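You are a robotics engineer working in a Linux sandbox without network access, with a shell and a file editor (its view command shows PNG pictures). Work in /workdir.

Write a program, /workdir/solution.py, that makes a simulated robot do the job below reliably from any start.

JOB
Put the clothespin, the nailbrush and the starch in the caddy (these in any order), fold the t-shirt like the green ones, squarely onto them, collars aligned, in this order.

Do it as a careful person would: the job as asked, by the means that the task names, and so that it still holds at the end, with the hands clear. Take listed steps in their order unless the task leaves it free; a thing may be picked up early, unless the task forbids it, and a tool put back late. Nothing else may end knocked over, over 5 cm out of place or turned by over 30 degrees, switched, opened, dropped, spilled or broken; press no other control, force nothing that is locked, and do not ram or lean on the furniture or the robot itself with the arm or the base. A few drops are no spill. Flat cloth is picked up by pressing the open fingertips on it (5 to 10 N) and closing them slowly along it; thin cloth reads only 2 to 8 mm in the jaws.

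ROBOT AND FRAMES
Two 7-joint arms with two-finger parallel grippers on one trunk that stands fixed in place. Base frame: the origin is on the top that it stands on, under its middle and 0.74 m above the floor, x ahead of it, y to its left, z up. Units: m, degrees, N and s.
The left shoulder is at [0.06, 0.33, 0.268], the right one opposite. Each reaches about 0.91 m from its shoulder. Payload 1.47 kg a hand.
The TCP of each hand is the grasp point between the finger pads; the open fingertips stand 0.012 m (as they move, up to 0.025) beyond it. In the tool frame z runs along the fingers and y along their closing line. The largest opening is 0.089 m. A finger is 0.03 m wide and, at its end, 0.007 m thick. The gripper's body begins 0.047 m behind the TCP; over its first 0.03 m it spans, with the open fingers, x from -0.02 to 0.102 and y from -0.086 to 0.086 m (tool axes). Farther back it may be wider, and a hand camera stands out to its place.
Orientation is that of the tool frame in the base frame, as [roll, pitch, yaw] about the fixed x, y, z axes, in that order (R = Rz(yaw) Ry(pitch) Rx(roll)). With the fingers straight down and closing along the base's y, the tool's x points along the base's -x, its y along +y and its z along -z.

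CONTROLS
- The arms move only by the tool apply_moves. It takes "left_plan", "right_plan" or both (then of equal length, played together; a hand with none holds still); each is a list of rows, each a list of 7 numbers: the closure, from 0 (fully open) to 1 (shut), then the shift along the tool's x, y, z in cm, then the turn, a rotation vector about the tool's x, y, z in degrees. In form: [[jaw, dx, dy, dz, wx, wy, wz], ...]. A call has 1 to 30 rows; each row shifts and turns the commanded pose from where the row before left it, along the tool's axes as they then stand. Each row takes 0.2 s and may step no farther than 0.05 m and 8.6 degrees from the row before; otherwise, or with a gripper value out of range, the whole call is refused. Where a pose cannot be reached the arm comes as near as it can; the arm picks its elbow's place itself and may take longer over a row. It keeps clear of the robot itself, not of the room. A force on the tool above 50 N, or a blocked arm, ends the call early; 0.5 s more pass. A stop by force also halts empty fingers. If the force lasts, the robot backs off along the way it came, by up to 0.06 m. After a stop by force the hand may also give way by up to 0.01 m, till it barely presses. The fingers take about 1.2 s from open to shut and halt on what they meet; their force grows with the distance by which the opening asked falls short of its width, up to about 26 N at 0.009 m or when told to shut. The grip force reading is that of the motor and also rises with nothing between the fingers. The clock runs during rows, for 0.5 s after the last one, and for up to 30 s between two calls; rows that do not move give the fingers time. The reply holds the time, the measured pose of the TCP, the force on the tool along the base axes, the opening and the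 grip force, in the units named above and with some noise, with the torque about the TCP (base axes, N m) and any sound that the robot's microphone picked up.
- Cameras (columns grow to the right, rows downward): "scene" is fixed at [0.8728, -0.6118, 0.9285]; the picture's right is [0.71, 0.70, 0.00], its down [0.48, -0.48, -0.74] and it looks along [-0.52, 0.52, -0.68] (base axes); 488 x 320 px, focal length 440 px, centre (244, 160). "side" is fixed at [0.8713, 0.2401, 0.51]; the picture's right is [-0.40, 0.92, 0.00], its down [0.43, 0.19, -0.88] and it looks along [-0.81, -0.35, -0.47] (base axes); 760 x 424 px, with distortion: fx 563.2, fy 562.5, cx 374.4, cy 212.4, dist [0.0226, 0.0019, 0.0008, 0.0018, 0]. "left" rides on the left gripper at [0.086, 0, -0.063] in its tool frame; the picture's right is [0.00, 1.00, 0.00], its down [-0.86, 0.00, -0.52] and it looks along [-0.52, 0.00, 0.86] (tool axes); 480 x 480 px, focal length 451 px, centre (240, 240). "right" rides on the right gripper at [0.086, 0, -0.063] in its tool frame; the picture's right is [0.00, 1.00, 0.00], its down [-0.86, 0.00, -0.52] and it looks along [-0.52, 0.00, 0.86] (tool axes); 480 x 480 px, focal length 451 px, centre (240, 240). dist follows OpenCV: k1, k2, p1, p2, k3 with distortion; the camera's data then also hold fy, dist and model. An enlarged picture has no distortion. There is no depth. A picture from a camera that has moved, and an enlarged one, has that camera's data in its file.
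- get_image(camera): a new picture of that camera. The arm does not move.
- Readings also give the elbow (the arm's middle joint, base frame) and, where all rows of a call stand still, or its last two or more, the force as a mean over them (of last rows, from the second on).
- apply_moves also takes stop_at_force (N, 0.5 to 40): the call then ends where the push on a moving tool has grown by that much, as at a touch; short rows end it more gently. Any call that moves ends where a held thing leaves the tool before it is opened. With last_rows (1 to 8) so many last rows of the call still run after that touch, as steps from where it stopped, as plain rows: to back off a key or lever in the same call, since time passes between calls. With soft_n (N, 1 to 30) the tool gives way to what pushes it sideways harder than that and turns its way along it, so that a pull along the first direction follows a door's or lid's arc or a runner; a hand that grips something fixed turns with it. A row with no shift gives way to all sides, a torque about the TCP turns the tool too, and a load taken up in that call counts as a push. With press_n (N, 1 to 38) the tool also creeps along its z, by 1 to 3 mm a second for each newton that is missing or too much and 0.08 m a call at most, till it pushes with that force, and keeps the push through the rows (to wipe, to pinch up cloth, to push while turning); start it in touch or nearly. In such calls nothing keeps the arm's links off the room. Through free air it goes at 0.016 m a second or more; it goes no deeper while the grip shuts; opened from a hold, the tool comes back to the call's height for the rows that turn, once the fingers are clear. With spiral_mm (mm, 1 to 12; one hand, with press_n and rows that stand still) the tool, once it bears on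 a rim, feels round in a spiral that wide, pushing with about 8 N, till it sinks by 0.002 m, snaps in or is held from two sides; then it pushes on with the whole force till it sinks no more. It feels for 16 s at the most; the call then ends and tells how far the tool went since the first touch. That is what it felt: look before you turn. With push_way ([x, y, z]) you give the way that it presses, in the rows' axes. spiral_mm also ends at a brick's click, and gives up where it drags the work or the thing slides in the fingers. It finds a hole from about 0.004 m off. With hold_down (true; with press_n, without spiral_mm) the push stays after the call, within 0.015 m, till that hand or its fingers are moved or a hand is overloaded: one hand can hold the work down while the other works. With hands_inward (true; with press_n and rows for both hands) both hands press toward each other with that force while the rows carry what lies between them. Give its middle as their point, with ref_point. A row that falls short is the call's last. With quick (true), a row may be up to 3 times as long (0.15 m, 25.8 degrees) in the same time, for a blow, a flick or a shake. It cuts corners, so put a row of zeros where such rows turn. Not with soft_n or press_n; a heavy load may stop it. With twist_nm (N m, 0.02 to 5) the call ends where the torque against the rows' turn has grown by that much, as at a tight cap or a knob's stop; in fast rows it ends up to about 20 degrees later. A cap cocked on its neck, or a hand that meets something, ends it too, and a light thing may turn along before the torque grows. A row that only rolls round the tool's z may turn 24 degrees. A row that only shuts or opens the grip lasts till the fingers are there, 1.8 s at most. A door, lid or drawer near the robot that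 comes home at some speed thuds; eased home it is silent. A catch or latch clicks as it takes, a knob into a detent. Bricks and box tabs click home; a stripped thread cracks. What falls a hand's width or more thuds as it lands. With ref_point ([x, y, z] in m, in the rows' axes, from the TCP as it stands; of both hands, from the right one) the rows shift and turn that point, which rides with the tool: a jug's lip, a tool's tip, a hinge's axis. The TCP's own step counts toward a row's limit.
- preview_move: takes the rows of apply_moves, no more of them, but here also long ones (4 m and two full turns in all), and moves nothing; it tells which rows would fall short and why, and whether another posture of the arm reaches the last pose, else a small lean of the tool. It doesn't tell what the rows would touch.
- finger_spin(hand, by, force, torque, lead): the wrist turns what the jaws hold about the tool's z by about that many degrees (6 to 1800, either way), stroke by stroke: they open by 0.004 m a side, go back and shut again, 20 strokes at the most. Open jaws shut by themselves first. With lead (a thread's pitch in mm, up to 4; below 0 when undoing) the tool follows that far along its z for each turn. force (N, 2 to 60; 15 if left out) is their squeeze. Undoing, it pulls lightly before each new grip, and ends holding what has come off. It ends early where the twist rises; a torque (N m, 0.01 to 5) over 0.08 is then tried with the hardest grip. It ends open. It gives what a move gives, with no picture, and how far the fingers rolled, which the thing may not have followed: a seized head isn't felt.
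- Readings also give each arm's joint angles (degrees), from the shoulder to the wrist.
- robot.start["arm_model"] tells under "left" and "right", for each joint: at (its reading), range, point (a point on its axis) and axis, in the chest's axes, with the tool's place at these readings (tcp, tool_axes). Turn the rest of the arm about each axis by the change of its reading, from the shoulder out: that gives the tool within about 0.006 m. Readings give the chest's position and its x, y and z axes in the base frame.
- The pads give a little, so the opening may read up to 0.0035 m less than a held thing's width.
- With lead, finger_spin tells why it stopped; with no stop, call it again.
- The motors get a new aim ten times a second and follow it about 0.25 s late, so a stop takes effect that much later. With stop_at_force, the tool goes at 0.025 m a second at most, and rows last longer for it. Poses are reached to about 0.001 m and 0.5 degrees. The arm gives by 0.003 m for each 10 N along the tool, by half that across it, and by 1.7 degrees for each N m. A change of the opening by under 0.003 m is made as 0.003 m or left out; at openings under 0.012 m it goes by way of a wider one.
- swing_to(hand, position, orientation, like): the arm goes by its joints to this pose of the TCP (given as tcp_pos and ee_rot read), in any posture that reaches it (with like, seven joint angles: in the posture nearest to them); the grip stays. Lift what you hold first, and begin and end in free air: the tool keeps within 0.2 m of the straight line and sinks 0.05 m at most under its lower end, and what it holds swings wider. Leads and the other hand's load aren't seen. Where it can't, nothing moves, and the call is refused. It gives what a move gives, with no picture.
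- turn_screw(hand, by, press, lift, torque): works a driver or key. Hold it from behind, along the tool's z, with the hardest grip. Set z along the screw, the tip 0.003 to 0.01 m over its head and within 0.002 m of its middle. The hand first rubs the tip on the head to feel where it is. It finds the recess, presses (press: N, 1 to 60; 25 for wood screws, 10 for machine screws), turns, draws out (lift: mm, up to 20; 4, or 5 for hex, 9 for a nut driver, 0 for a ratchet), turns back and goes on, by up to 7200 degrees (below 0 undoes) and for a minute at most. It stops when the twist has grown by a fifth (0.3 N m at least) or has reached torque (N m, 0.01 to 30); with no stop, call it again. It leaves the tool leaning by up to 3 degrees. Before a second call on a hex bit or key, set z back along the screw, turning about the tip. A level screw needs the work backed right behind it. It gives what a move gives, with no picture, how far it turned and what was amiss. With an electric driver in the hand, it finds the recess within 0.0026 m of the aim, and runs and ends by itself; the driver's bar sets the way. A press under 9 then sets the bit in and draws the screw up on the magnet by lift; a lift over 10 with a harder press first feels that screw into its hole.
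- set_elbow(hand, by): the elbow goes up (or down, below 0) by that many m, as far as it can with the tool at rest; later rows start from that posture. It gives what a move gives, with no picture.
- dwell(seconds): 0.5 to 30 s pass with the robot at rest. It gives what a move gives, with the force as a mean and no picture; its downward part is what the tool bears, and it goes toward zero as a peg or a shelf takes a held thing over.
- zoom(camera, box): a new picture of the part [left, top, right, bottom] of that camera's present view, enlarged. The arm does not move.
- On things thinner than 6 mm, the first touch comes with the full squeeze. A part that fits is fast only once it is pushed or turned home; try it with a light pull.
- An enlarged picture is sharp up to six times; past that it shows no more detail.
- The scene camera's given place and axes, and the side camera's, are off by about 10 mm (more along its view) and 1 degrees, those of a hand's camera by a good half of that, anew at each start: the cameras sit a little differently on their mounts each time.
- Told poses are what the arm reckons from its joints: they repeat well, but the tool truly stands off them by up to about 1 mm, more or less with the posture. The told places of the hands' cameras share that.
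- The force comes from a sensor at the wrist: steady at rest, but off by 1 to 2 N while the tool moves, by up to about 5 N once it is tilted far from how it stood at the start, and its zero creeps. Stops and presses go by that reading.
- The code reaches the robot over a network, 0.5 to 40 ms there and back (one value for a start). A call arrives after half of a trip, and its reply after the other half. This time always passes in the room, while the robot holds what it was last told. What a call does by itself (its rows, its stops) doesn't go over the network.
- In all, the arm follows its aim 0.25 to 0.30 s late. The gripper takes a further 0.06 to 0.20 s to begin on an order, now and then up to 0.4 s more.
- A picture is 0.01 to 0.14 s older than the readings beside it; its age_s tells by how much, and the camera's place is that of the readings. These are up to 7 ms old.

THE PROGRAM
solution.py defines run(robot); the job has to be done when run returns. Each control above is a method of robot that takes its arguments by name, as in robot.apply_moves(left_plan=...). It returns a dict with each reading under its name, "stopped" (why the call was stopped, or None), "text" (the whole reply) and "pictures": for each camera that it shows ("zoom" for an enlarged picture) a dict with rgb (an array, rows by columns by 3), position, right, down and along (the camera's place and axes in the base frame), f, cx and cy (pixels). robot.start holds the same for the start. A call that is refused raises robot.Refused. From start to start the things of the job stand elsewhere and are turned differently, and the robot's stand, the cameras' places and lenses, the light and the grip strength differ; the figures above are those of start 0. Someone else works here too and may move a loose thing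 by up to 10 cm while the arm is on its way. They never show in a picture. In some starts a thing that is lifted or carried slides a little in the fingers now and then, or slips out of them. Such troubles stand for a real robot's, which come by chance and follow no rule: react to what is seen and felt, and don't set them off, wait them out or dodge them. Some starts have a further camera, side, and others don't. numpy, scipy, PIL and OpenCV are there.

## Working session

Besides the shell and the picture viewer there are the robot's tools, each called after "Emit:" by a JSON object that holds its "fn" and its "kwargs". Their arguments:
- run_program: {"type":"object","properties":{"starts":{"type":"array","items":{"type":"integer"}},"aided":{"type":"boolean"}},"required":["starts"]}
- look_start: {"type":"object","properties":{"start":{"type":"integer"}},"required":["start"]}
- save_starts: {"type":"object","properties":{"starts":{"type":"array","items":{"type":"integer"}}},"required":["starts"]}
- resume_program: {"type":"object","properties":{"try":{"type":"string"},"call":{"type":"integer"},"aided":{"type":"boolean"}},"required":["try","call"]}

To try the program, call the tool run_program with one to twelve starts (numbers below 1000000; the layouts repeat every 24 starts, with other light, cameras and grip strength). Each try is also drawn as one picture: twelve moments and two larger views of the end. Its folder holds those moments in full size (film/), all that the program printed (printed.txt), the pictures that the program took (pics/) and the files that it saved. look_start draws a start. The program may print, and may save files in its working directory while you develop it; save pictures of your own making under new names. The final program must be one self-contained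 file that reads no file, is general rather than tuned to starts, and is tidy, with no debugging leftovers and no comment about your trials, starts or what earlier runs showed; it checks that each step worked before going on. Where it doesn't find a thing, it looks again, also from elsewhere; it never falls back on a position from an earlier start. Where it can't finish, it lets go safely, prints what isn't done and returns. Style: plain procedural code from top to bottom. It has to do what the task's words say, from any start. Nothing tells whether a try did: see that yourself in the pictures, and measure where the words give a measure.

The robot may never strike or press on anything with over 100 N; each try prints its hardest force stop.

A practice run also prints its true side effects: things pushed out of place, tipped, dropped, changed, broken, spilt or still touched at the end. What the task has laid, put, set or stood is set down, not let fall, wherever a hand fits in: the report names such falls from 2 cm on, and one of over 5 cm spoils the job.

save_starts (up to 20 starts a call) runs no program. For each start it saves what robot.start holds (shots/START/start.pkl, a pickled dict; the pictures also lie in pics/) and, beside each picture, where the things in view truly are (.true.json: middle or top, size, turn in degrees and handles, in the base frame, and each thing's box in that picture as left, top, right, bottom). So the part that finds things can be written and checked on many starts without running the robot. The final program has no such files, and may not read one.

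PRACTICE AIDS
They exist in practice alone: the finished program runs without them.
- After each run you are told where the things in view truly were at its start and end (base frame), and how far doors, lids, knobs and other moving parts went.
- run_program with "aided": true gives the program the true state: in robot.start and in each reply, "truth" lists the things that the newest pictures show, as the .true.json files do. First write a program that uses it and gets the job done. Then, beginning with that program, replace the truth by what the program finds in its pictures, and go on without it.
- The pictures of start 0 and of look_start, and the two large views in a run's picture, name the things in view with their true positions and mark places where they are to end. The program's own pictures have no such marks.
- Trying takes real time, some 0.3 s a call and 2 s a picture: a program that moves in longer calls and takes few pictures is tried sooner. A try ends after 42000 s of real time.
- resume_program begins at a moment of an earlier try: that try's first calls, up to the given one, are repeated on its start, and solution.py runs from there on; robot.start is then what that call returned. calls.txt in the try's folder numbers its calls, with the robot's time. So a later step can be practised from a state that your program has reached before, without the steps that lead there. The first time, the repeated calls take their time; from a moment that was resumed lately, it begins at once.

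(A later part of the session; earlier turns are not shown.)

View /workdir/view/a.png

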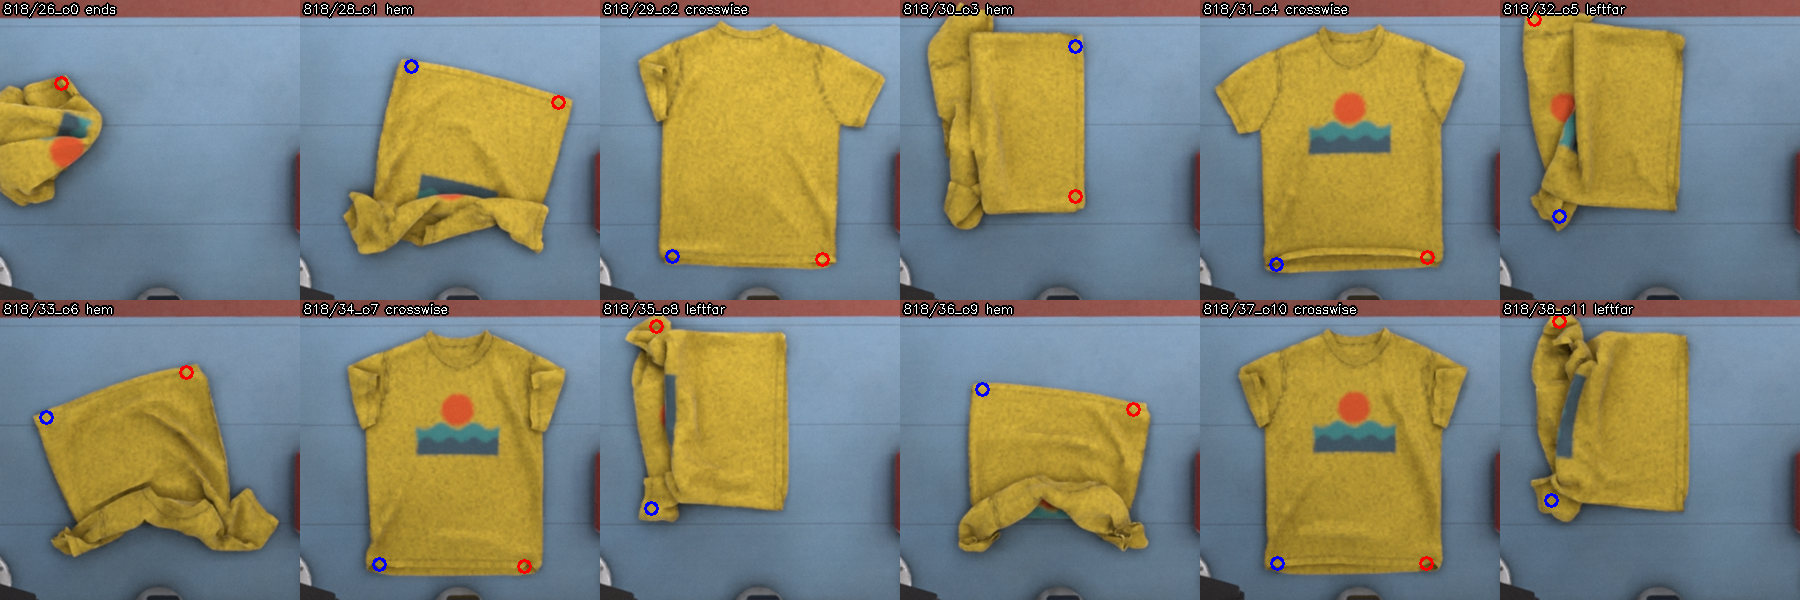

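View /workdir/view/b.png

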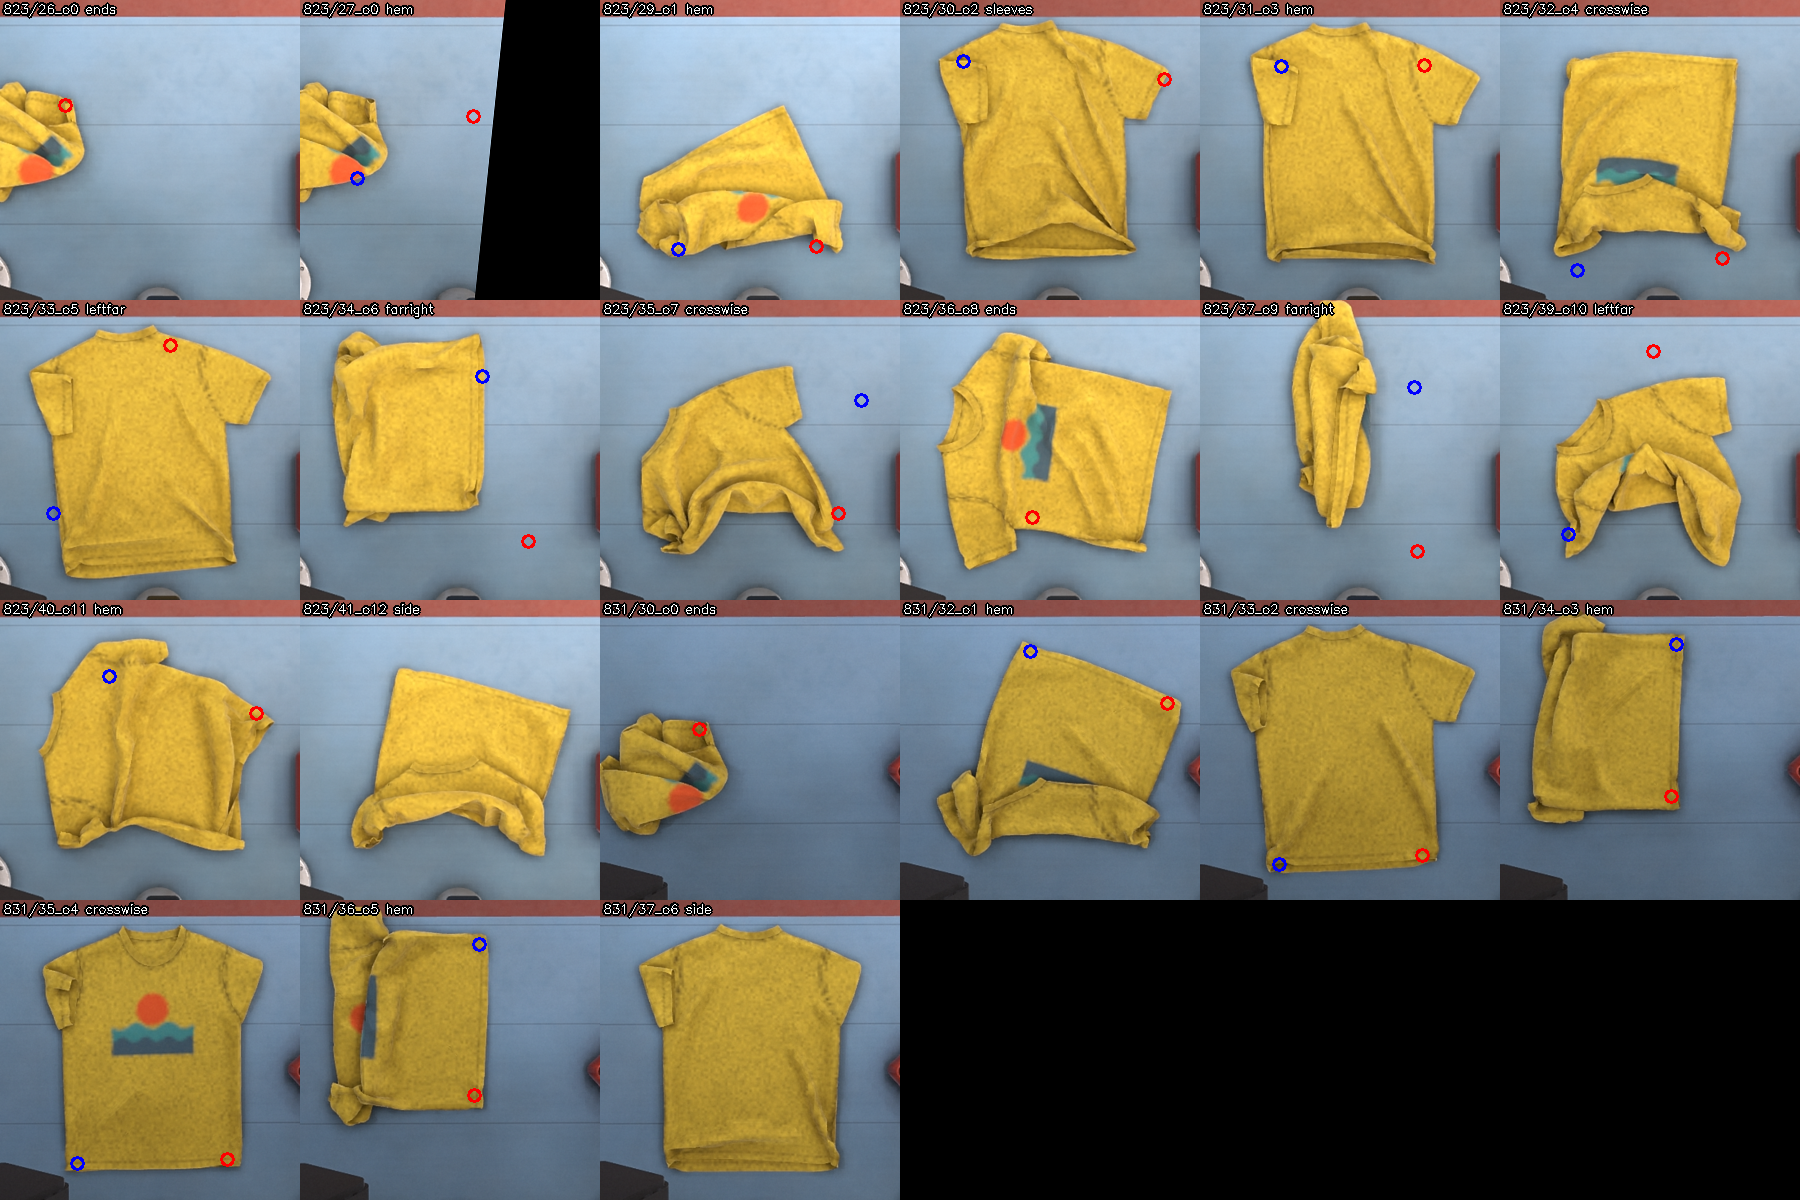

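```bash
cd /workdir; grep -B9 -A14 "NOTDONE" runs/021_start830/log.txt | cut -c1-330; echo ======; grep -B8 -A3 "NOTDONE" runs/021_start823/log.txt | cut -c1-420; echo =====; sed -n '/^bundle/,$p' runs/021_start820/log.txt | grep -v "swung" | cut -c1-260; grep "^pile \[" runs/021_start820/log.txt
```

```text
truth None
flat [0.099 0.023 3.283] work [0.095 0.016 0.057] body 1.0 collar 1.0 shoulders 1.0 [0.52336523 0.0468872 ]
  swung left [ 47. -10.   0. 110.   0.  80. -41.] [4.0, -43.4, 40.3, 156.6, 35.9, 96.0, -68.3] 192.8  [-0.001  0.    -0.     0.014  0.039 -0.06 ]
  [crosswise2] rows 1 t 194.1 real 12 l [0.097, 0.156, 0.118] [92, -30, 6] F[-0.5, 0.1, -0.6] o0.034 g0.1 e-0.12 
  swung right [ 52. -10.   0. 110.   0.  80. -40.] [11.2, -43.4, 38.4, 156.4, 40.6, 87.7, -67.9] 195.9  [-0.001 -0.     0.     0.26   0.083 -0.014]
  [crosswise2] rows 1 t 197.2 real 8 r [0.107, -0.112, 0.116] [272, -24, 0] F[-0.8, -1.4, -0.9] o0.034 g0.1 e-0.12 
  [crosswise2] rows 4 t 200.2 real 13 l [0.097, 0.156, 0.008] [92, 0, 6] F[0.0, -0.2, 0.3] o0.034 g0.1 e-0.01 r [0.105, -0.111, 0.006] [272, 0, 0] F[0.5, -0.3, -0.1] o0.034 g0.0 e-0.01 
  [crosswise2] rows 3 t 202.3 real 59 l [0.097, 0.156, 0.003] [92, 0, 6] F[0.9, 0.6, 6.1] o0.0036 g27.7 e-0.01 r [0.105, -0.111, 0.002] [272, 0, 0] F[0.6, -0.6, 6.0] o0.0032 g28.1 e-0.01 
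  [crosswise2] rows 14 t 202.9 real 21 l [0.097, 0.156, 0.003] [92, 0, 6] F[0.2, -0.1, 2.2] o0.0036 g27.6 e-0.01 r [0.105, -0.111, 0.002] [272, 0, 0] F[0.0, -0.2, 2.2] o0.0032 g28.0 e-0.01 stopped in row 1 (left hand): the arm was blocked (arm near the robot's body); the commanded pose is now the measured one
NOTDONE a move ended early (stopped in row 1 (left hand): the arm was blocked (arm near the robot's body); the commanded pose is now the measured one)
  [crosswise2] rows 6 t 205.3 real 42 l [0.097, 0.152, 0.113] [92, -30, 6] F[-0.2, -0.1, -0.5] o0.0256 g0.1 e-0.00 r [0.106, -0.111, 0.111] [272, -24, 0] F[-0.7, -1.4, -1.2] o0.0264 g0.1 e-0.03 
  [o3] rows 1 t 206.0 real 3 r [0.106, -0.111, 0.14] [272, -27, 0] F[-0.7, -1.3, -1.1] o0.0264 g0.0 e-0.03 
  swung right [-19. -10.   0. 110.   0.  80. -79.] [-1.7, -22.6, -15.8, 135.4, -6.3, 66.7, -73.8] 207.7  [-0.    -0.001  0.    -0.1   -0.123  0.187]
  [o3] rows 1 t 209.1 real 7 r [0.4, -0.45, 0.22] [240, 0, 0] F[0.0, -0.5, -0.2] o0.0888 g0.0 e-0.01 
  [o3] rows 1 t 210.0 real 2 l [0.097, 0.153, 0.14] [92, -33, 6] F[-0.4, 0.3, -0.7] o0.0256 g0.0 e-0.01 
  swung left [ 23. -10.   0. 110.   0.  80. -67.] [44.5, -27.1, -12.9, 94.8, 20.2, 94.0, -53.4] 212.2  [ 0.     0.    -0.    -0.157 -0.085 -0.1  ]
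  [o3] rows 1 t 213.5 real 9 l [0.32, 0.08, 0.541] [90, 0, -31] F[-0.7, -0.8, -0.1] o0.0888 g0.1 e0.00 
truth None
flat [0.086 0.022 3.807] work [0.095 0.016 0.057] body 1.0 collar 1.0 shoulders 1.0 [0.51005107 0.04981141]
side 1 hem [0.05  0.157] sleeve [0.356 0.19 ] crease 0.086
  swung left [ 17. -10.   0. 110.   0.  80.  21.] [18.9, -12.8, -1.5, 141.5, -0.5, 51.3, 21.2] 215.8  [-0.     0.     0.    -0.109  0.    -0.   ]
  [side1] rows 1 t 217.1 real 10 l [0.421, 0.217, 0.116] [184, 0, 0] F[-0.5, -0.4, -0.2] o0.0344 g0.0 e0.06 
  swung right [ 83. -10.   0. 110.   0.  80.  80.] [98.8, 10.4, -16.0, 115.5, 3.3, 54.7, 77.5] 220.8  [-0.     0.    -0.    -0.009  0.112 -0.193]
  [side1] rows 1 t 222.1 real 13 r [0.117, 0.169, 0.116] [184, 0, 0] F[0.1, -0.4, -0.1] o0.034 g0.1 e0.06 
======
  [crosswise8] rows 3 t 411.3 real 14 r [0.181, -0.145, 0.036] [169, 4, -3] F[-0.2, 0.0, 0.0] o0.0344 g0.0 e-0.07 
  swung left [  53.  -10.    0.  110.    0.   80. -138.] [51.5, 43.4, 1.9, 63.7, 9.8, 85.0, -139.4] 414.3  [ 0.001  0.001  0.     0.126  0.066 -0.247]
  [crosswise8] rows 1 t 416.5 real 9 l [0.387, -0.184, 0.12] [-11, -16, 3] F[0.4, 0.1, -0.4] o0.0336 g0.1 e0.21 
  [crosswise8] rows 3 t 419.1 real 10 l [0.388, -0.185, 0.011] [-11, -16, 3] F[0.2, -0.2, 0.6] o0.0336 g0.0 e0.22 r [0.181, -0.144, 0.01] [169, 16, -3] F[-0.2, 0.1, -0.1] o0.034 g0.1 e0.12 
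  [crosswise8] rows 3 t 421.2 real 37 l [0.387, -0.184, 0.007] [-11, -16, 3] F[-0.1, 1.2, 5.8] o0.0029 g28.0 e0.22 r [0.183, -0.144, 0.006] [169, 16, -3] F[-0.9, 0.3, 6.0] o0.0036 g27.8 e0.12 
  [crosswise8] rows 13 t 424.5 real 72 l [0.652, 0.122, 0.456] [90, 17, -22] F[0.0, -0.2, 0.0] o0.0025 g28.0 e0.19 r [0.653, -0.087, 0.458] [270, 17, 23] F[0.4, 0.5, -0.6] o0.0032 g27.9 e0.29 
  [crosswise8] rows 2 t 425.5 real 18 l [0.652, 0.133, 0.46] [90, 20, -14] F[0.5, -4.3, 0.2] o0.0025 g27.5 e0.18 r [0.652, -0.102, 0.461] [271, 20, 15] F[0.1, 4.0, -0.7] o0.0032 g28.1 e0.28 
  [crosswise8] rows 29 t 429.1 real 64 l [0.235, 0.168, 0.46] [180, 10, 2] F[4.6, -0.3, -0.3] o0.0025 g27.8 e-0.09 r [0.47, 0.15, 0.461] [355, 9, 26] F[-3.7, 0.6, -0.4] o0.0032 g27.8 e0.24  right hand out of reach, approached as far as the arm can: row 15 (row 15: joint 1 at its end (1 is at the shoulder); short by 0.021 m and 5.0 degrees)
NOTDONE a move ended early (out of reach)
  [crosswise8] rows 3 t 430.3 real 18 l [0.28, 0.065, 0.451] [180, 10, 2] F[4.0, -0.7, -0.1] o0.0025 g28.0 e-0.02 r [0.514, 0.047, 0.449] [355, 9, 26] F[-3.6, 0.5, -0.2] o0.0032 g28.0 e0.23 
  [crosswise8] rows 9 t 432.8 real 39 l [0.181, 0.044, 0.06] [180, 10, 2] F[4.1, -0.3, -0.4] o0.0025 g27.9 e-0.03 r [0.415, 0.026, 0.06] [355, 9, 26] F[-3.4, 0.4, -0.1] o0.0032 g28.3 e0.25 
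  [crosswise8] rows 4 t 434.6 real 23 l [0.175, 0.042, 0.17] [180, 10, 2] F[0.5, -0.1, 0.2] o0.0256 g0.1 e-0.08 r [0.413, 0.011, 0.171] [355, 9, 26] F[0.6, 0.3, -0.1] o0.026 g0.0 e0.20 
=====
bundle 0.222 0.179 0.927
pile [  0.303   0.51  171.437] [0.195 0.526] 0.001 None
push [ 0.176 -0.084] 163 1.4
  [dock] rows 1 t 310.5 real 34 l [0.051, 0.595, 0.128] [350, -21, 0] F[0.0, 0.0, 0.4] o0.07 g0.0 e-0.10 
  [dock] rows 3 t 311.7 real 3 l [0.051, 0.595, 0.048] [349, 0, 0] F[-0.4, 0.0, 0.3] o0.07 g0.1 e-0.13 
  [dock] rows 2 t 314.2 real 7 l [0.051, 0.595, -0.002] [349, 0, 0] F[-0.1, 0.4, 0.3] o0.07 g0.0 e-0.11 
  [dock] rows 15 t 317.8 real 17 l [0.254, 0.498, -0.002] [350, 0, 0] F[-0.6, 0.3, 0.3] o0.07 g0.3 e-0.01 
  [dock] rows 1 t 318.6 real 3 l [0.231, 0.509, 0.002] [349, 0, 0] F[0.0, 0.4, 0.6] o0.07 g0.1 e-0.04 
  [dock] rows 2 t 319.6 real 3 l [0.231, 0.509, 0.141] [350, -12, 0] F[0.1, 0.0, 0.2] o0.07 g0.0 e-0.10 
  [dock] rows 1 t 323.7 real 10 l [0.398, 0.432, 0.38] [340, -29, 11] F[-0.2, 0.5, 0.5] o0.0888 g0.1 e0.13 
pile now [0.377 0.454] 177.3 aim [0.371 0.442] None
push [-0.009 -0.15 ] 89 0.4
  [dock] rows 1 t 329.1 real 15 l [0.386, 0.593, 0.128] [259, 0, 0] F[-0.4, -0.4, 0.3] o0.07 g0.1 e0.09 
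  [dock] rows 2 t 330.1 real 2 l [0.386, 0.594, 0.049] [260, 0, 0] F[-0.2, -0.4, 0.4] o0.07 g0.0 e0.12 
  [dock] rows 2 t 332.7 real 6 l [0.386, 0.593, -0.002] [259, 0, 0] F[0.2, 0.1, 0.3] o0.07 g0.0 e0.15 
  [dock] rows 12 t 335.7 real 14 l [0.374, 0.414, -0.002] [259, 0, 0] F[0.1, 0.6, 0.4] o0.07 g0.1 e0.11 
  [dock] rows 1 t 336.4 real 3 l [0.376, 0.439, 0.002] [259, 0, 0] F[-0.2, 0.3, 0.6] o0.07 g0.0 e0.11 
  [dock] rows 2 t 337.4 real 2 l [0.375, 0.439, 0.14] [259, 0, 0] F[0.0, 0.3, 0.7] o0.07 g0.1 e0.01 
  [dock] rows 1 t 339.7 real 6 l [0.361, 0.277, 0.381] [255, 8, 30] F[0.1, 0.0, 0.5] o0.0888 g0.0 e-0.04 
pile now [0.363 0.306] 174.7 aim [0.368 0.304] None
  [lay] rows 1 t 343.1 real 10 l [0.294, 0.097, 0.127] [273, 0, -8] F[-0.1, 0.2, 0.5] o0.0396 g0.1 e-0.08 
  [lay] rows 1 t 346.3 real 9 r [0.302, -0.043, 0.128] [274, -1, 12] F[-0.1, -0.4, 0.1] o0.0396 g0.0 e-0.01 
  [lay] rows 3 t 347.6 real 22 l [0.294, 0.095, 0.016] [273, 0, -8] F[-0.1, 0.1, 0.5] o0.0396 g0.1 e0.05 r [0.301, -0.044, 0.017] [273, -1, 12] F[-0.1, -0.4, 0.6] o0.0396 g0.5 e0.10 
  [lay] rows 3 t 350.2 real 88 l [0.295, 0.094, 0.009] [273, 1, -8] F[-0.9, 0.9, 7.3] o0.0036 g28.0 e0.07 r [0.303, -0.041, 0.01] [273, -1, 12] F[-0.5, -1.9, 7.1] o0.0056 g27.7 e0.12 
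lay [0.288 0.026 3.153] 0.221 [ 0.455  0.297 -5.289]
  [lay] rows 15 t 354.6 real 120 l [0.266, 0.386, 0.269] [265, -12, -11] F[0.0, -0.4, 0.0] o0.0032 g27.8 e-0.07 r [0.252, 0.245, 0.269] [265, 1, 12] F[-0.2, 0.6, -0.3] o0.0052 g28.0 e0.16 
  [lay] rows 14 t 358.8 real 134 l [0.459, 0.367, 0.057] [265, -29, -5] F[0.1, 0.1, 1.0] o0.0032 g27.6 e0.22 r [0.447, 0.229, 0.058] [265, -24, 20] F[-1.2, 0.0, 1.4] o0.0052 g27.9 e0.31 
  [lay] rows 4 t 361.7 real 52 l [0.473, 0.37, 0.167] [265, -29, -6] F[0.1, 0.5, 0.2] o0.0264 g0.0 e0.20 r [0.459, 0.22, 0.166] [265, -24, 20] F[-0.3, -0.4, -0.3] o0.0264 g0.1 e0.29 
  [lay] rows 1 t 366.9 real 12 r [0.4, -0.451, 0.22] [240, 0, 0] F[-0.3, -0.1, 0.0] o0.0888 g0.1 e-0.01 
  [lay] rows 1 t 370.1 real 7 l [0.355, 0.279, 0.38] [255, 8, 30] F[0.3, 0.1, 0.3] o0.0888 g0.0 e-0.05 
result [[-0.005, 0.009], [0.015, 0.007]] fill 0.854 sun [0.096 0.007] out [0.011, 0.002]
fault None
push [0.022 0.118] 265 3.3
  [home] rows 1 t 378.0 real 23 l [0.337, 0.169, 0.129] [80, 2, 13] F[0.2, 0.3, 0.4] o0.0696 g0.0 e0.05 
  [home] rows 2 t 379.1 real 2 l [0.337, 0.169, 0.049] [79, 3, 13] F[0.2, 0.4, 0.6] o0.0696 g0.0 e0.08 
  [home] rows 2 t 381.7 real 6 l [0.337, 0.169, -0.002] [79, 2, 13] F[0.1, -0.1, 0.3] o0.0696 g0.1 e0.11 
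  [home] rows 10 t 384.2 real 38 l [0.363, 0.317, -0.001] [80, 2, 13] F[0.4, -0.5, -0.1] o0.0696 g0.2 e0.10 
  [home] rows 1 t 385.0 real 12 l [0.359, 0.292, 0.003] [80, 2, 13] F[0.4, 0.1, 0.4] o0.0696 g0.2 e0.10 
  [home] rows 2 t 386.8 real 4 l [0.36, 0.291, 0.14] [80, 2, 13] F[0.2, 0.2, 0.4] o0.0696 g0.2 e0.00 
  [home] rows 1 t 390.2 real 8 l [0.391, 0.451, 0.379] [76, -8, -30] F[0.6, 0.3, 0.4] o0.0888 g0.0 e0.08 
pile now [0.379 0.418] 170.8 aim [0.385 0.424] None
push [-0.217  0.104] 344 2.3
  [home] rows 1 t 397.0 real 18 l [0.524, 0.349, 0.129] [169, -13, 3] F[0.4, 0.0, 0.3] o0.0696 g0.1 e0.18 
  [home] rows 2 t 397.9 real 2 l [0.525, 0.349, 0.049] [170, -13, 2] F[0.3, 0.2, 0.8] o0.0696 g0.0 e0.22 
  [home] rows 2 t 400.5 real 6 l [0.523, 0.349, -0.001] [170, -13, 2] F[0.0, 0.1, 0.8] o0.0696 g0.0 e0.24 
  [home] rows 18 t 404.7 real 69 l [0.281, 0.467, -0.002] [169, -12, 3] F[1.0, -0.2, 0.9] o0.07 g0.3 e0.08 
  [home] rows 1 t 405.4 real 8 l [0.303, 0.455, 0.001] [169, -13, 3] F[0.1, 0.3, 0.6] o0.0696 g0.0 e0.10 
  [home] rows 2 t 406.4 real 3 l [0.303, 0.456, 0.14] [169, -12, 3] F[0.3, 0.1, 0.7] o0.0696 g0.0 e-0.02 
  [home] rows 5 t 409.8 real 8 l [0.136, 0.531, 0.381] [161, 29, -10] F[0.1, 0.1, 0.7] o0.0888 g0.1 e-0.05 
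pile now [0.156 0.506] 175.9 aim [0.163 0.522] None
push [0.045 0.003] 188 0.4
  [home] rows 3 t 416.5 real 16 l [-0.001, 0.506, 0.134] [349, -24, -8] F[0.7, 0.4, 0.7] o0.0696 g0.0 e-0.16 
  [home] rows 5 t 417.3 real 2 l [-0.002, 0.507, 0.132] [350, -23, -8] F[0.5, 0.4, 0.6] o0.0696 g0.1 e-0.16 stopped in row 2 (left hand): the arm was blocked; the commanded pose is now the measured one
  [home] rows 5 t 418.2 real 2 l [-0.003, 0.507, 0.131] [349, -24, -8] F[0.3, 0.4, 0.6] o0.0696 g0.0 e-0.16 stopped in row 1 (left hand): the arm was blocked (forearm on something outside); the commanded pose is now the measured one
  [home] rows 1 t 419.1 real 2 l [-0.008, 0.507, 0.132] [349, -24, -8] F[0.3, 0.0, 0.7] o0.0696 g0.0 e-0.15 stopped in row 1 (left hand): the arm was blocked (forearm on something outside); the commanded pose is now the measured one
  [home] rows 1 t 423.8 real 11 l [0.23, 0.505, 0.38] [352, -31, 5] F[0.2, 0.5, 0.6] o0.0888 g0.2 e0.02 
pile now [0.154 0.509] 177.5 aim [0.201 0.51 ] None
push [0.045 0.004] 187 0.2
  [home] rows 3 t 429.9 real 15 l [-0.005, 0.51, 0.141] [169, -37, -8] F[0.1, 0.3, 0.8] o0.0696 g0.0 e-0.17 stopped in row 3 (left hand): the arm was blocked (forearm on something outside); the commanded pose is now the measured one
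  [home] rows 4 t 433.0 real 7 l [0.173, 0.526, 0.381] [153, 28, -14] F[-0.1, -0.1, 0.8] o0.0888 g0.1 e-0.07 
pile now [0.158 0.511] 179.0 aim [0.199 0.513] None
push [ 0.03  -0.001] 179 0.3
  [home] rows 2 t 439.5 real 15 l [0.003, 0.529, 0.134] [351, -24, -8] F[-0.3, 0.3, 1.4] o0.0696 g0.0 e-0.14 
  [home] rows 5 t 440.7 real 2 l [0.0, 0.529, 0.106] [351, -13, -8] F[0.3, 0.1, 0.6] o0.0696 g0.0 e-0.15 stopped in row 4 (left hand): the arm was blocked; the commanded pose is now the measured one
  [home] rows 4 t 442.4 real 3 l [-0.001, 0.528, 0.103] [351, -13, -8] F[0.2, 0.3, 1.1] o0.0696 g0.1 e-0.13 stopped in row 1 (left hand): the arm was blocked; the commanded pose is now the measured one
  [home] rows 1 t 443.2 real 2 l [-0.025, 0.528, 0.107] [351, -13, -8] F[0.1, 0.3, 0.7] o0.0696 g0.0 e-0.13 
  [home] rows 2 t 444.9 real 4 l [-0.027, 0.528, 0.139] [350, -43, -8] F[0.2, 0.5, 1.0] o0.0696 g0.1 e-0.08 
  [home] rows 1 t 448.8 real 8 l [0.217, 0.508, 0.38] [355, -31, 3] F[0.3, 0.5, 1.2] o0.0888 g0.1 e0.01 
pile now [0.153 0.507] 176.4 aim [0.188 0.51 ] None
push [0.045 0.003] 188 0.5
  [home] rows 3 t 455.1 real 14 l [-0.005, 0.509, 0.141] [169, -37, -7] F[0.3, 0.4, 1.1] o0.0696 g0.1 e-0.17 stopped in row 3 (left hand): the arm was blocked (forearm on something outside); the commanded pose is now the measured one
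  [home] rows 4 t 458.2 real 7 l [0.173, 0.524, 0.38] [153, 28, -14] F[0.4, 0.1, 0.8] o0.0888 g0.1 e-0.07 
pile now [0.156 0.507] 176.1 aim [0.198 0.511] None
push [-0.029  0.005] 353 0.3
  [home] rows 1 t 462.1 real 10 l [0.308, 0.478, 0.129] [169, -13, 2] F[0.5, 0.1, 0.9] o0.0696 g0.0 e-0.02 
  [home] rows 2 t 463.0 real 2 l [0.309, 0.479, 0.05] [169, -13, 2] F[0.1, 0.4, 0.9] o0.0696 g0.0 e0.05 
  [home] rows 2 t 465.6 real 5 l [0.308, 0.478, -0.002] [169, -13, 2] F[0.6, 0.3, 1.1] o0.0696 g0.1 e0.11 
  [home] rows 4 t 466.9 real 14 l [0.251, 0.489, -0.001] [169, -13, 2] F[1.1, 0.4, 0.4] o0.0696 g0.4 e0.05 
  [home] rows 1 t 467.7 real 7 l [0.275, 0.484, 0.003] [169, -13, 2] F[0.5, 0.1, 1.2] o0.0696 g0.0 e0.07 
  [home] rows 2 t 468.7 real 2 l [0.275, 0.484, 0.14] [169, -12, 2] F[0.0, 0.1, 1.0] o0.0696 g0.0 e-0.06 
  [home] rows 5 t 472.5 real 9 l [0.099, 0.517, 0.381] [170, 31, -5] F[0.5, 0.4, 0.8] o0.0888 g0.0 e-0.05 
pile now [0.125 0.518] 174.5 aim [0.126 0.512] None
push [ 0.06  -0.004] 182 0.2
  [home] rows 3 t 479.9 real 17 l [-0.031, 0.531, 0.134] [349, -31, -4] F[0.4, 0.7, 0.9] o0.0696 g0.0 e-0.15 stopped in row 3 (left hand): the arm was blocked (forearm on something outside); the commanded pose is now the measured one
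  [home] rows 1 t 484.6 real 9 l [0.214, 0.513, 0.381] [356, -31, 2] F[0.3, 0.7, 1.1] o0.0888 g0.1 e0.01 
pile now [0.122 0.521] 176.4 aim [0.185 0.515] None
NOTDONE the pile does not slide to its place
Traceback (most recent call last):
  File "solution.py", line 1499, in attempt
    return step(*arguments)
  File "solution.py", line 1480, in stack_shirt
    push_pile(*state["pile home"])
    ~~~~~~~~~^^^^^^^^^^^^^^^^^^^^^
  File "solution.py", line 1332, in push_pile
    raise NotDone("the pile does not slide to its place")
<run_path>.NotDone: the pile does not slide to its place

  [back] rows 1 t 493.8 real 19 r [0.3, -0.316, 0.134] [270, -12, 0] F[-0.3, -0.1, 0.1] o0.03 g0.1 e-0.03 
  [back] rows 2 t 494.8 real 2 r [0.299, -0.314, 0.053] [270, 0, 0] F[-0.2, -0.2, -0.2] o0.03 g0.2 e-0.04 
  [back] rows 1 t 496.1 real 2 r [0.299, -0.315, 0.033] [271, 0, 0] F[-0.3, -0.2, 0.0] o0.03 g0.0 e-0.02 
  [back] rows 1 t 497.4 real 3 r [0.3, -0.315, 0.033] [270, 0, 0] F[0.1, -0.4, 0.1] o0.0027 g24.9 e-0.02 
  [back] rows 13 t 500.6 real 10 r [0.308, -0.135, 0.035] [270, 0, 0] F[-0.2, -0.3, -1.6] o0.0027 g25.1 e0.07 
  [back] rows 4 t 502.4 real 3 r [0.309, -0.136, 0.136] [270, 0, 0] F[-0.4, -0.2, 0.1] o0.024 g0.2 e0.01 
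  [back] rows 1 t 505.2 real 5 r [0.329, -0.164, 0.46] [270, 0, 31] F[0.0, -0.4, 0.1] o0.0888 g0.1 e-0.05 
inside {'nailbrush': 0.91, 'clothespin': 0.75, 'starch': 0.96}
slid [ 0.235 -0.135] [ 0.236 -0.133] None
pile [  0.303   0.512 171.478] [0.195 0.528] 0.001 None
pile [  0.303   0.51  171.437] [0.195 0.526] 0.001 None
```

```bash
cd /workdir && ls src && wc -l src/*
```

```text
a_head.py
b_move.py
c_see.py
d_items.py
dev.py
e_shapes.py
f_cloth.py
g_pile.py
h_run.py
q0.py
q1.py
x007.py
x008.py
x010.py
x013.py
x014.py
x016.py
x018.py
x019.py
x021.py
    77 src/a_head.py
   184 src/b_move.py
   176 src/c_see.py
   192 src/d_items.py
    34 src/dev.py
   221 src/e_shapes.py
   383 src/f_cloth.py
   153 src/g_pile.py
   113 src/h_run.py
     1 src/q0.py
     1 src/q1.py
   190 src/x007.py
    89 src/x008.py
    37 src/x010.py
     5 src/x013.py
     5 src/x014.py
     4 src/x016.py
     4 src/x018.py
    13 src/x019.py
     5 src/x021.py
  1887 total
```

```bash
cd /workdir && cat src/g_pile.py
```

```text
# ---------------------------------------------------------------- onto the pile

PUSH_JAWS = 0.07
SPINE_GRIPS = {LEFT: (0.07, 8), RIGHT: (-0.07, -12)}  # each hand's place across the folded shirt, and its tilt


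def follow_pile(near, covered):
    """Find the pile again close to a point, with the shirt on it or without. Gives the view."""
    view = look_down(LEFT, near, 0.5)
    mask = view["masks"]["pile"] | (shirt_mask(view) if covered else 0)
    patches = [patch for patch in outlines(view, mask, SIZE["pile"][2], bridge=0.016) if area_of(patch) > 0.025]
    if not patches:
        look_at_pile(PILE_LOOKOUTS)
        return view
    outline, before = min(patches, key=lambda patch: distance(patch.mean(0), near)), state["pile"]["frame"][2]
    angle = before + (angle_of(tightest_axis(outline)) - before + 45) % 90 - 45
    middle = box_along(outline, direction(angle))[0]
    state["pile"] = dict(middle=middle, axis=direction(angle), frame=np.append(middle - 0.109 * direction(angle), angle))
    log("pile now", middle.round(3), round(angle, 1), "aim", np.round(near, 3), state.get("greens"))  # DEV
    return view


def push_pose(middle, facing, depth, slant, flip, tilt):
    """The left hand's pose with both fingertips against a side of the pile, or None where it has no such pose."""
    point = middle - direction(facing + slant) * (depth / 2 + 0.017) / np.cos(np.radians(slant))
    cramped = np.clip(0.225 - distance(point, SHOULDER[LEFT]), 0, 0.03) * unit(point - SHOULDER[LEFT])
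    point = point + 0.5 * (cramped @ direction(facing + 90)) * direction(facing + 90)
    yaw, lean = wound(LEFT, point, facing + flip), tilt * direction(facing) - 200 * cramped
    try:
        pose = pose_at(LEFT, point, -0.0045 if tilt else -0.002, yaw, PUSH_JAWS, lean, leeway=6)
    except NotDone:
        return None
    rise = np.abs(direction(yaw - angle_of(pose[4:6]))) @ (0.015, 0.042) * np.sin(np.radians(np.hypot(*pose[4:6])))
    return changed(pose, rise) if 15 < yaw - bearing(LEFT, point) < 345 else None


def next_push(target, heading, obstacles, tilt, failed):
    """The first of a few straight pushes that take the pile to the target: its kind, its poses and the pile's shift."""
    pile = state["pile"]
    rim = evenly(footprint(pile, "pile"), 0.015) - pile["middle"]
    steered = pile["frame"][2] + np.clip((heading - pile["frame"][2] + 180) % 360 - 180, -6, 6) - 2

    def crowding(middle):
        return max(0.06 - depth_in(state["table"], middle),
                   *(depths_in(obstacle, rim + middle).max() + 0.02 for obstacle in obstacles))

    allowed, order = np.clip(crowding(pile["middle"]), 0, 0.05) + 0.002, itertools.count()
    queue, seen = [(0.0, 0, 0.0, pile["middle"], None)], set()
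    while queue and len(seen) < 300:
        _, _, cost, middle, first = heapq.heappop(queue)
        if first and distance(middle, target) <= 0.018:
            return first
        if tuple(middle // 0.035) in seen:
            continue
        seen.add(tuple(middle // 0.035))
        straight = np.clip((angle_of(target - middle) - steered + 45) % 90 - 45, -15, 15)
        for side, slant, flip in itertools.product(range(4), (0, -7, 7, -15, 15, straight), (0, 180)):
            facing, poses, span = steered + 90 * side, [], 1.0
            for length in np.arange(-0.03, 0.42, 0.015):
                shift = length * direction(facing + slant)
                poses.append(push_pose(middle + shift, facing, SIZE["pile"][side % 2], slant, flip, tilt))
                if poses[-1] is None or length > 0.01 and crowding(middle + shift) > allowed:
                    break
                span = min(span, arm_at(LEFT, poses[-1])[1])
                if length > 0.01:
                    spent = cost + 1 + 0.005 * abs(slant) + length + (0 if first else 0.7 * failed.count((side, flip)))
                    spent += 20 * max(0, 0.21 - distance(poses[0], SHOULDER[LEFT])) + 60 * max(0, 0.145 - span)
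                    left = distance(middle + shift, target)
                    heapq.heappush(queue, (spent + (left > 0.018) + 2 * left, next(order), spent, middle + shift,
                                           first or ((side, flip), poses[:], shift)))
    raise NotDone("there is no way to push the pile")


def push(poses, way):
    """Bring the fingers down beside the pile and go through the poses. True if nothing stopped them."""
    if not travel(LEFT, hover(LEFT, poses[0], 0.13)):
        return False
    move({LEFT: hover(LEFT, poses[0], 0.05)})
    move({LEFT: poses[0]}, stop_at_force=6)
    raised = pose_now(LEFT)[2] - poses[0][2]
    pushed = raised < 0.012 and move(*({LEFT: changed(pose, raised * (raised > 0.002))} for pose in poses[1:]))
    move({LEFT: changed(pose_now(LEFT), 0.004, shift=-0.025 * way)})
    return pushed


def push_pile(target, heading, bundle=None):
    """Slide the pile over the table to the target, past the folded shirt or else with the shirt on it."""
    covered, failed = bundle is None, []
    obstacles = robot_footprints() + ([] if covered else [bundle])
    for _ in range(8):
        if distance(state["pile"]["middle"], target) < 0.03:
            return
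        t0 = time.time()  # DEV
        kind, poses, shift = next_push(target, heading, obstacles, 13 if covered else 0, failed)
        log("push", shift.round(3), round((angle_of(shift) - state["pile"]["frame"][2]) % 360), round(time.time() - t0, 1))  # DEV
        if not push(poses, unit(shift)):
            failed.append(kind)
        follow_pile(state["pile"]["middle"] + shift, covered)
    raise NotDone("the pile does not slide to its place")


def spine_poses(frame, z, lean=0):
    """Poses of both shut hands close together across a frame, leaning apart."""
    return {hand: pose_at(hand, placed(frame, (0, across)), z, frame[2] + 270, 0, (-lean, -tilt) @ axes_of(frame))
            for hand, (across, tilt) in SPINE_GRIPS.items()}


def lay_on_pile(frame, outline):
    """Hang the folded shirt from its spine and lay it on the pile like a page, so that its front comes up."""
    pinch({hand: pinch_pose(hand, placed(frame, (0.01, across)), 0.014, frame[2] + 270, 0.04, tilt)
           for hand, (across, tilt) in SPINE_GRIPS.items()}, force=8)
    length = in_frame(frame, outline)[:, 0].max()
    hang = length - 0.031
    end = np.append(placed(state["pile"]["frame"], (0.096 + length / 2 - hang, 0)), state["pile"]["frame"][2] % 360 - 180)
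    log("lay", frame.round(3), round(length, 3), end.round(3))  # DEV

    def shifted(start, along):
        return np.append(placed(start, (along, 0)), start[2])

    lifted, above = shifted(frame, 0.11), shifted(end, -hang - 0.007)
    carry(spine_poses(shifted(frame, 0.037), 0.08),
          *(spine_poses(lifted + (above - lifted) * share, PILE_TOP + hang + 0.04) for share in np.linspace(0, 1, 5)))
    watch([*above[:2], 0.17], 0.2, "over")  # DEV
    carry(*(spine_poses(end + (above - end) * share, PILE_TOP + 0.016 + rise * hang, lean) for share, rise, lean in
            ((0.96, 0.85, 3), (0.72, 0.62, 11), (0.36, 0.32, 20), (0.11, 0.1, 25), (0, 0, 28))), step=0.03)
    release(HANDS)
    park(RIGHT)


def fault_on_pile():
    """What is amiss with the shirt on the pile, or None."""
    frame = state["pile"]["frame"]
    view = look_down(LEFT, state["pile"]["middle"], 0.5)
    outline = shirt_outline(view, PILE_TOP + 0.016, bridge=0.045)
    watch([*state["pile"]["middle"], 0.04], 0.17, "res")  # DEV
    suns = [patch.mean(0) for patch in outlines(view, view["masks"]["sun"], PILE_TOP + 0.03)
            if outline is not None and area_of(patch) > 0.001 and depth_in(outline, patch.mean(0)) > 0.01]
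    if not suns:
        return "the t-shirt's front does not show on the pile"
    local = in_frame(frame, evenly(outline, 0.002))
    beyond = np.array([FOLDED.min(0) - local.min(0), local.max(0) - FOLDED.max(0)]) - (0.005, 0.002)
    beside = local[np.abs(local[:, 0] - 0.1) < 0.085, 1]
    log("result", beyond.round(3).tolist(), "fill", round(area_of(outline) / np.prod(np.ptp(local, axis=0)), 3), "sun", in_frame(frame, suns[0]).round(3), "out", [len(s) and float(round(s.max() - np.median(s), 3)) for s in (beside[beside > 0], -beside[beside < 0])])  # DEV
    if max(np.abs(beyond).max(), np.abs(beyond.sum(0)).max()) > 0.025:
        return "the t-shirt's edges are off the pile's"
    sticks_out = max(side.max() - np.median(side) for side in (beside[beside > 0], -beside[beside < 0]))
    if sticks_out > 0.019 or area_of(outline) < 0.78 * np.prod(np.ptp(local, axis=0)):
        return "the t-shirt is not square"
    if abs(in_frame(frame, suns[0])[1]) > 0.025:
        return "the t-shirt's front is not in the middle"
    return None
```

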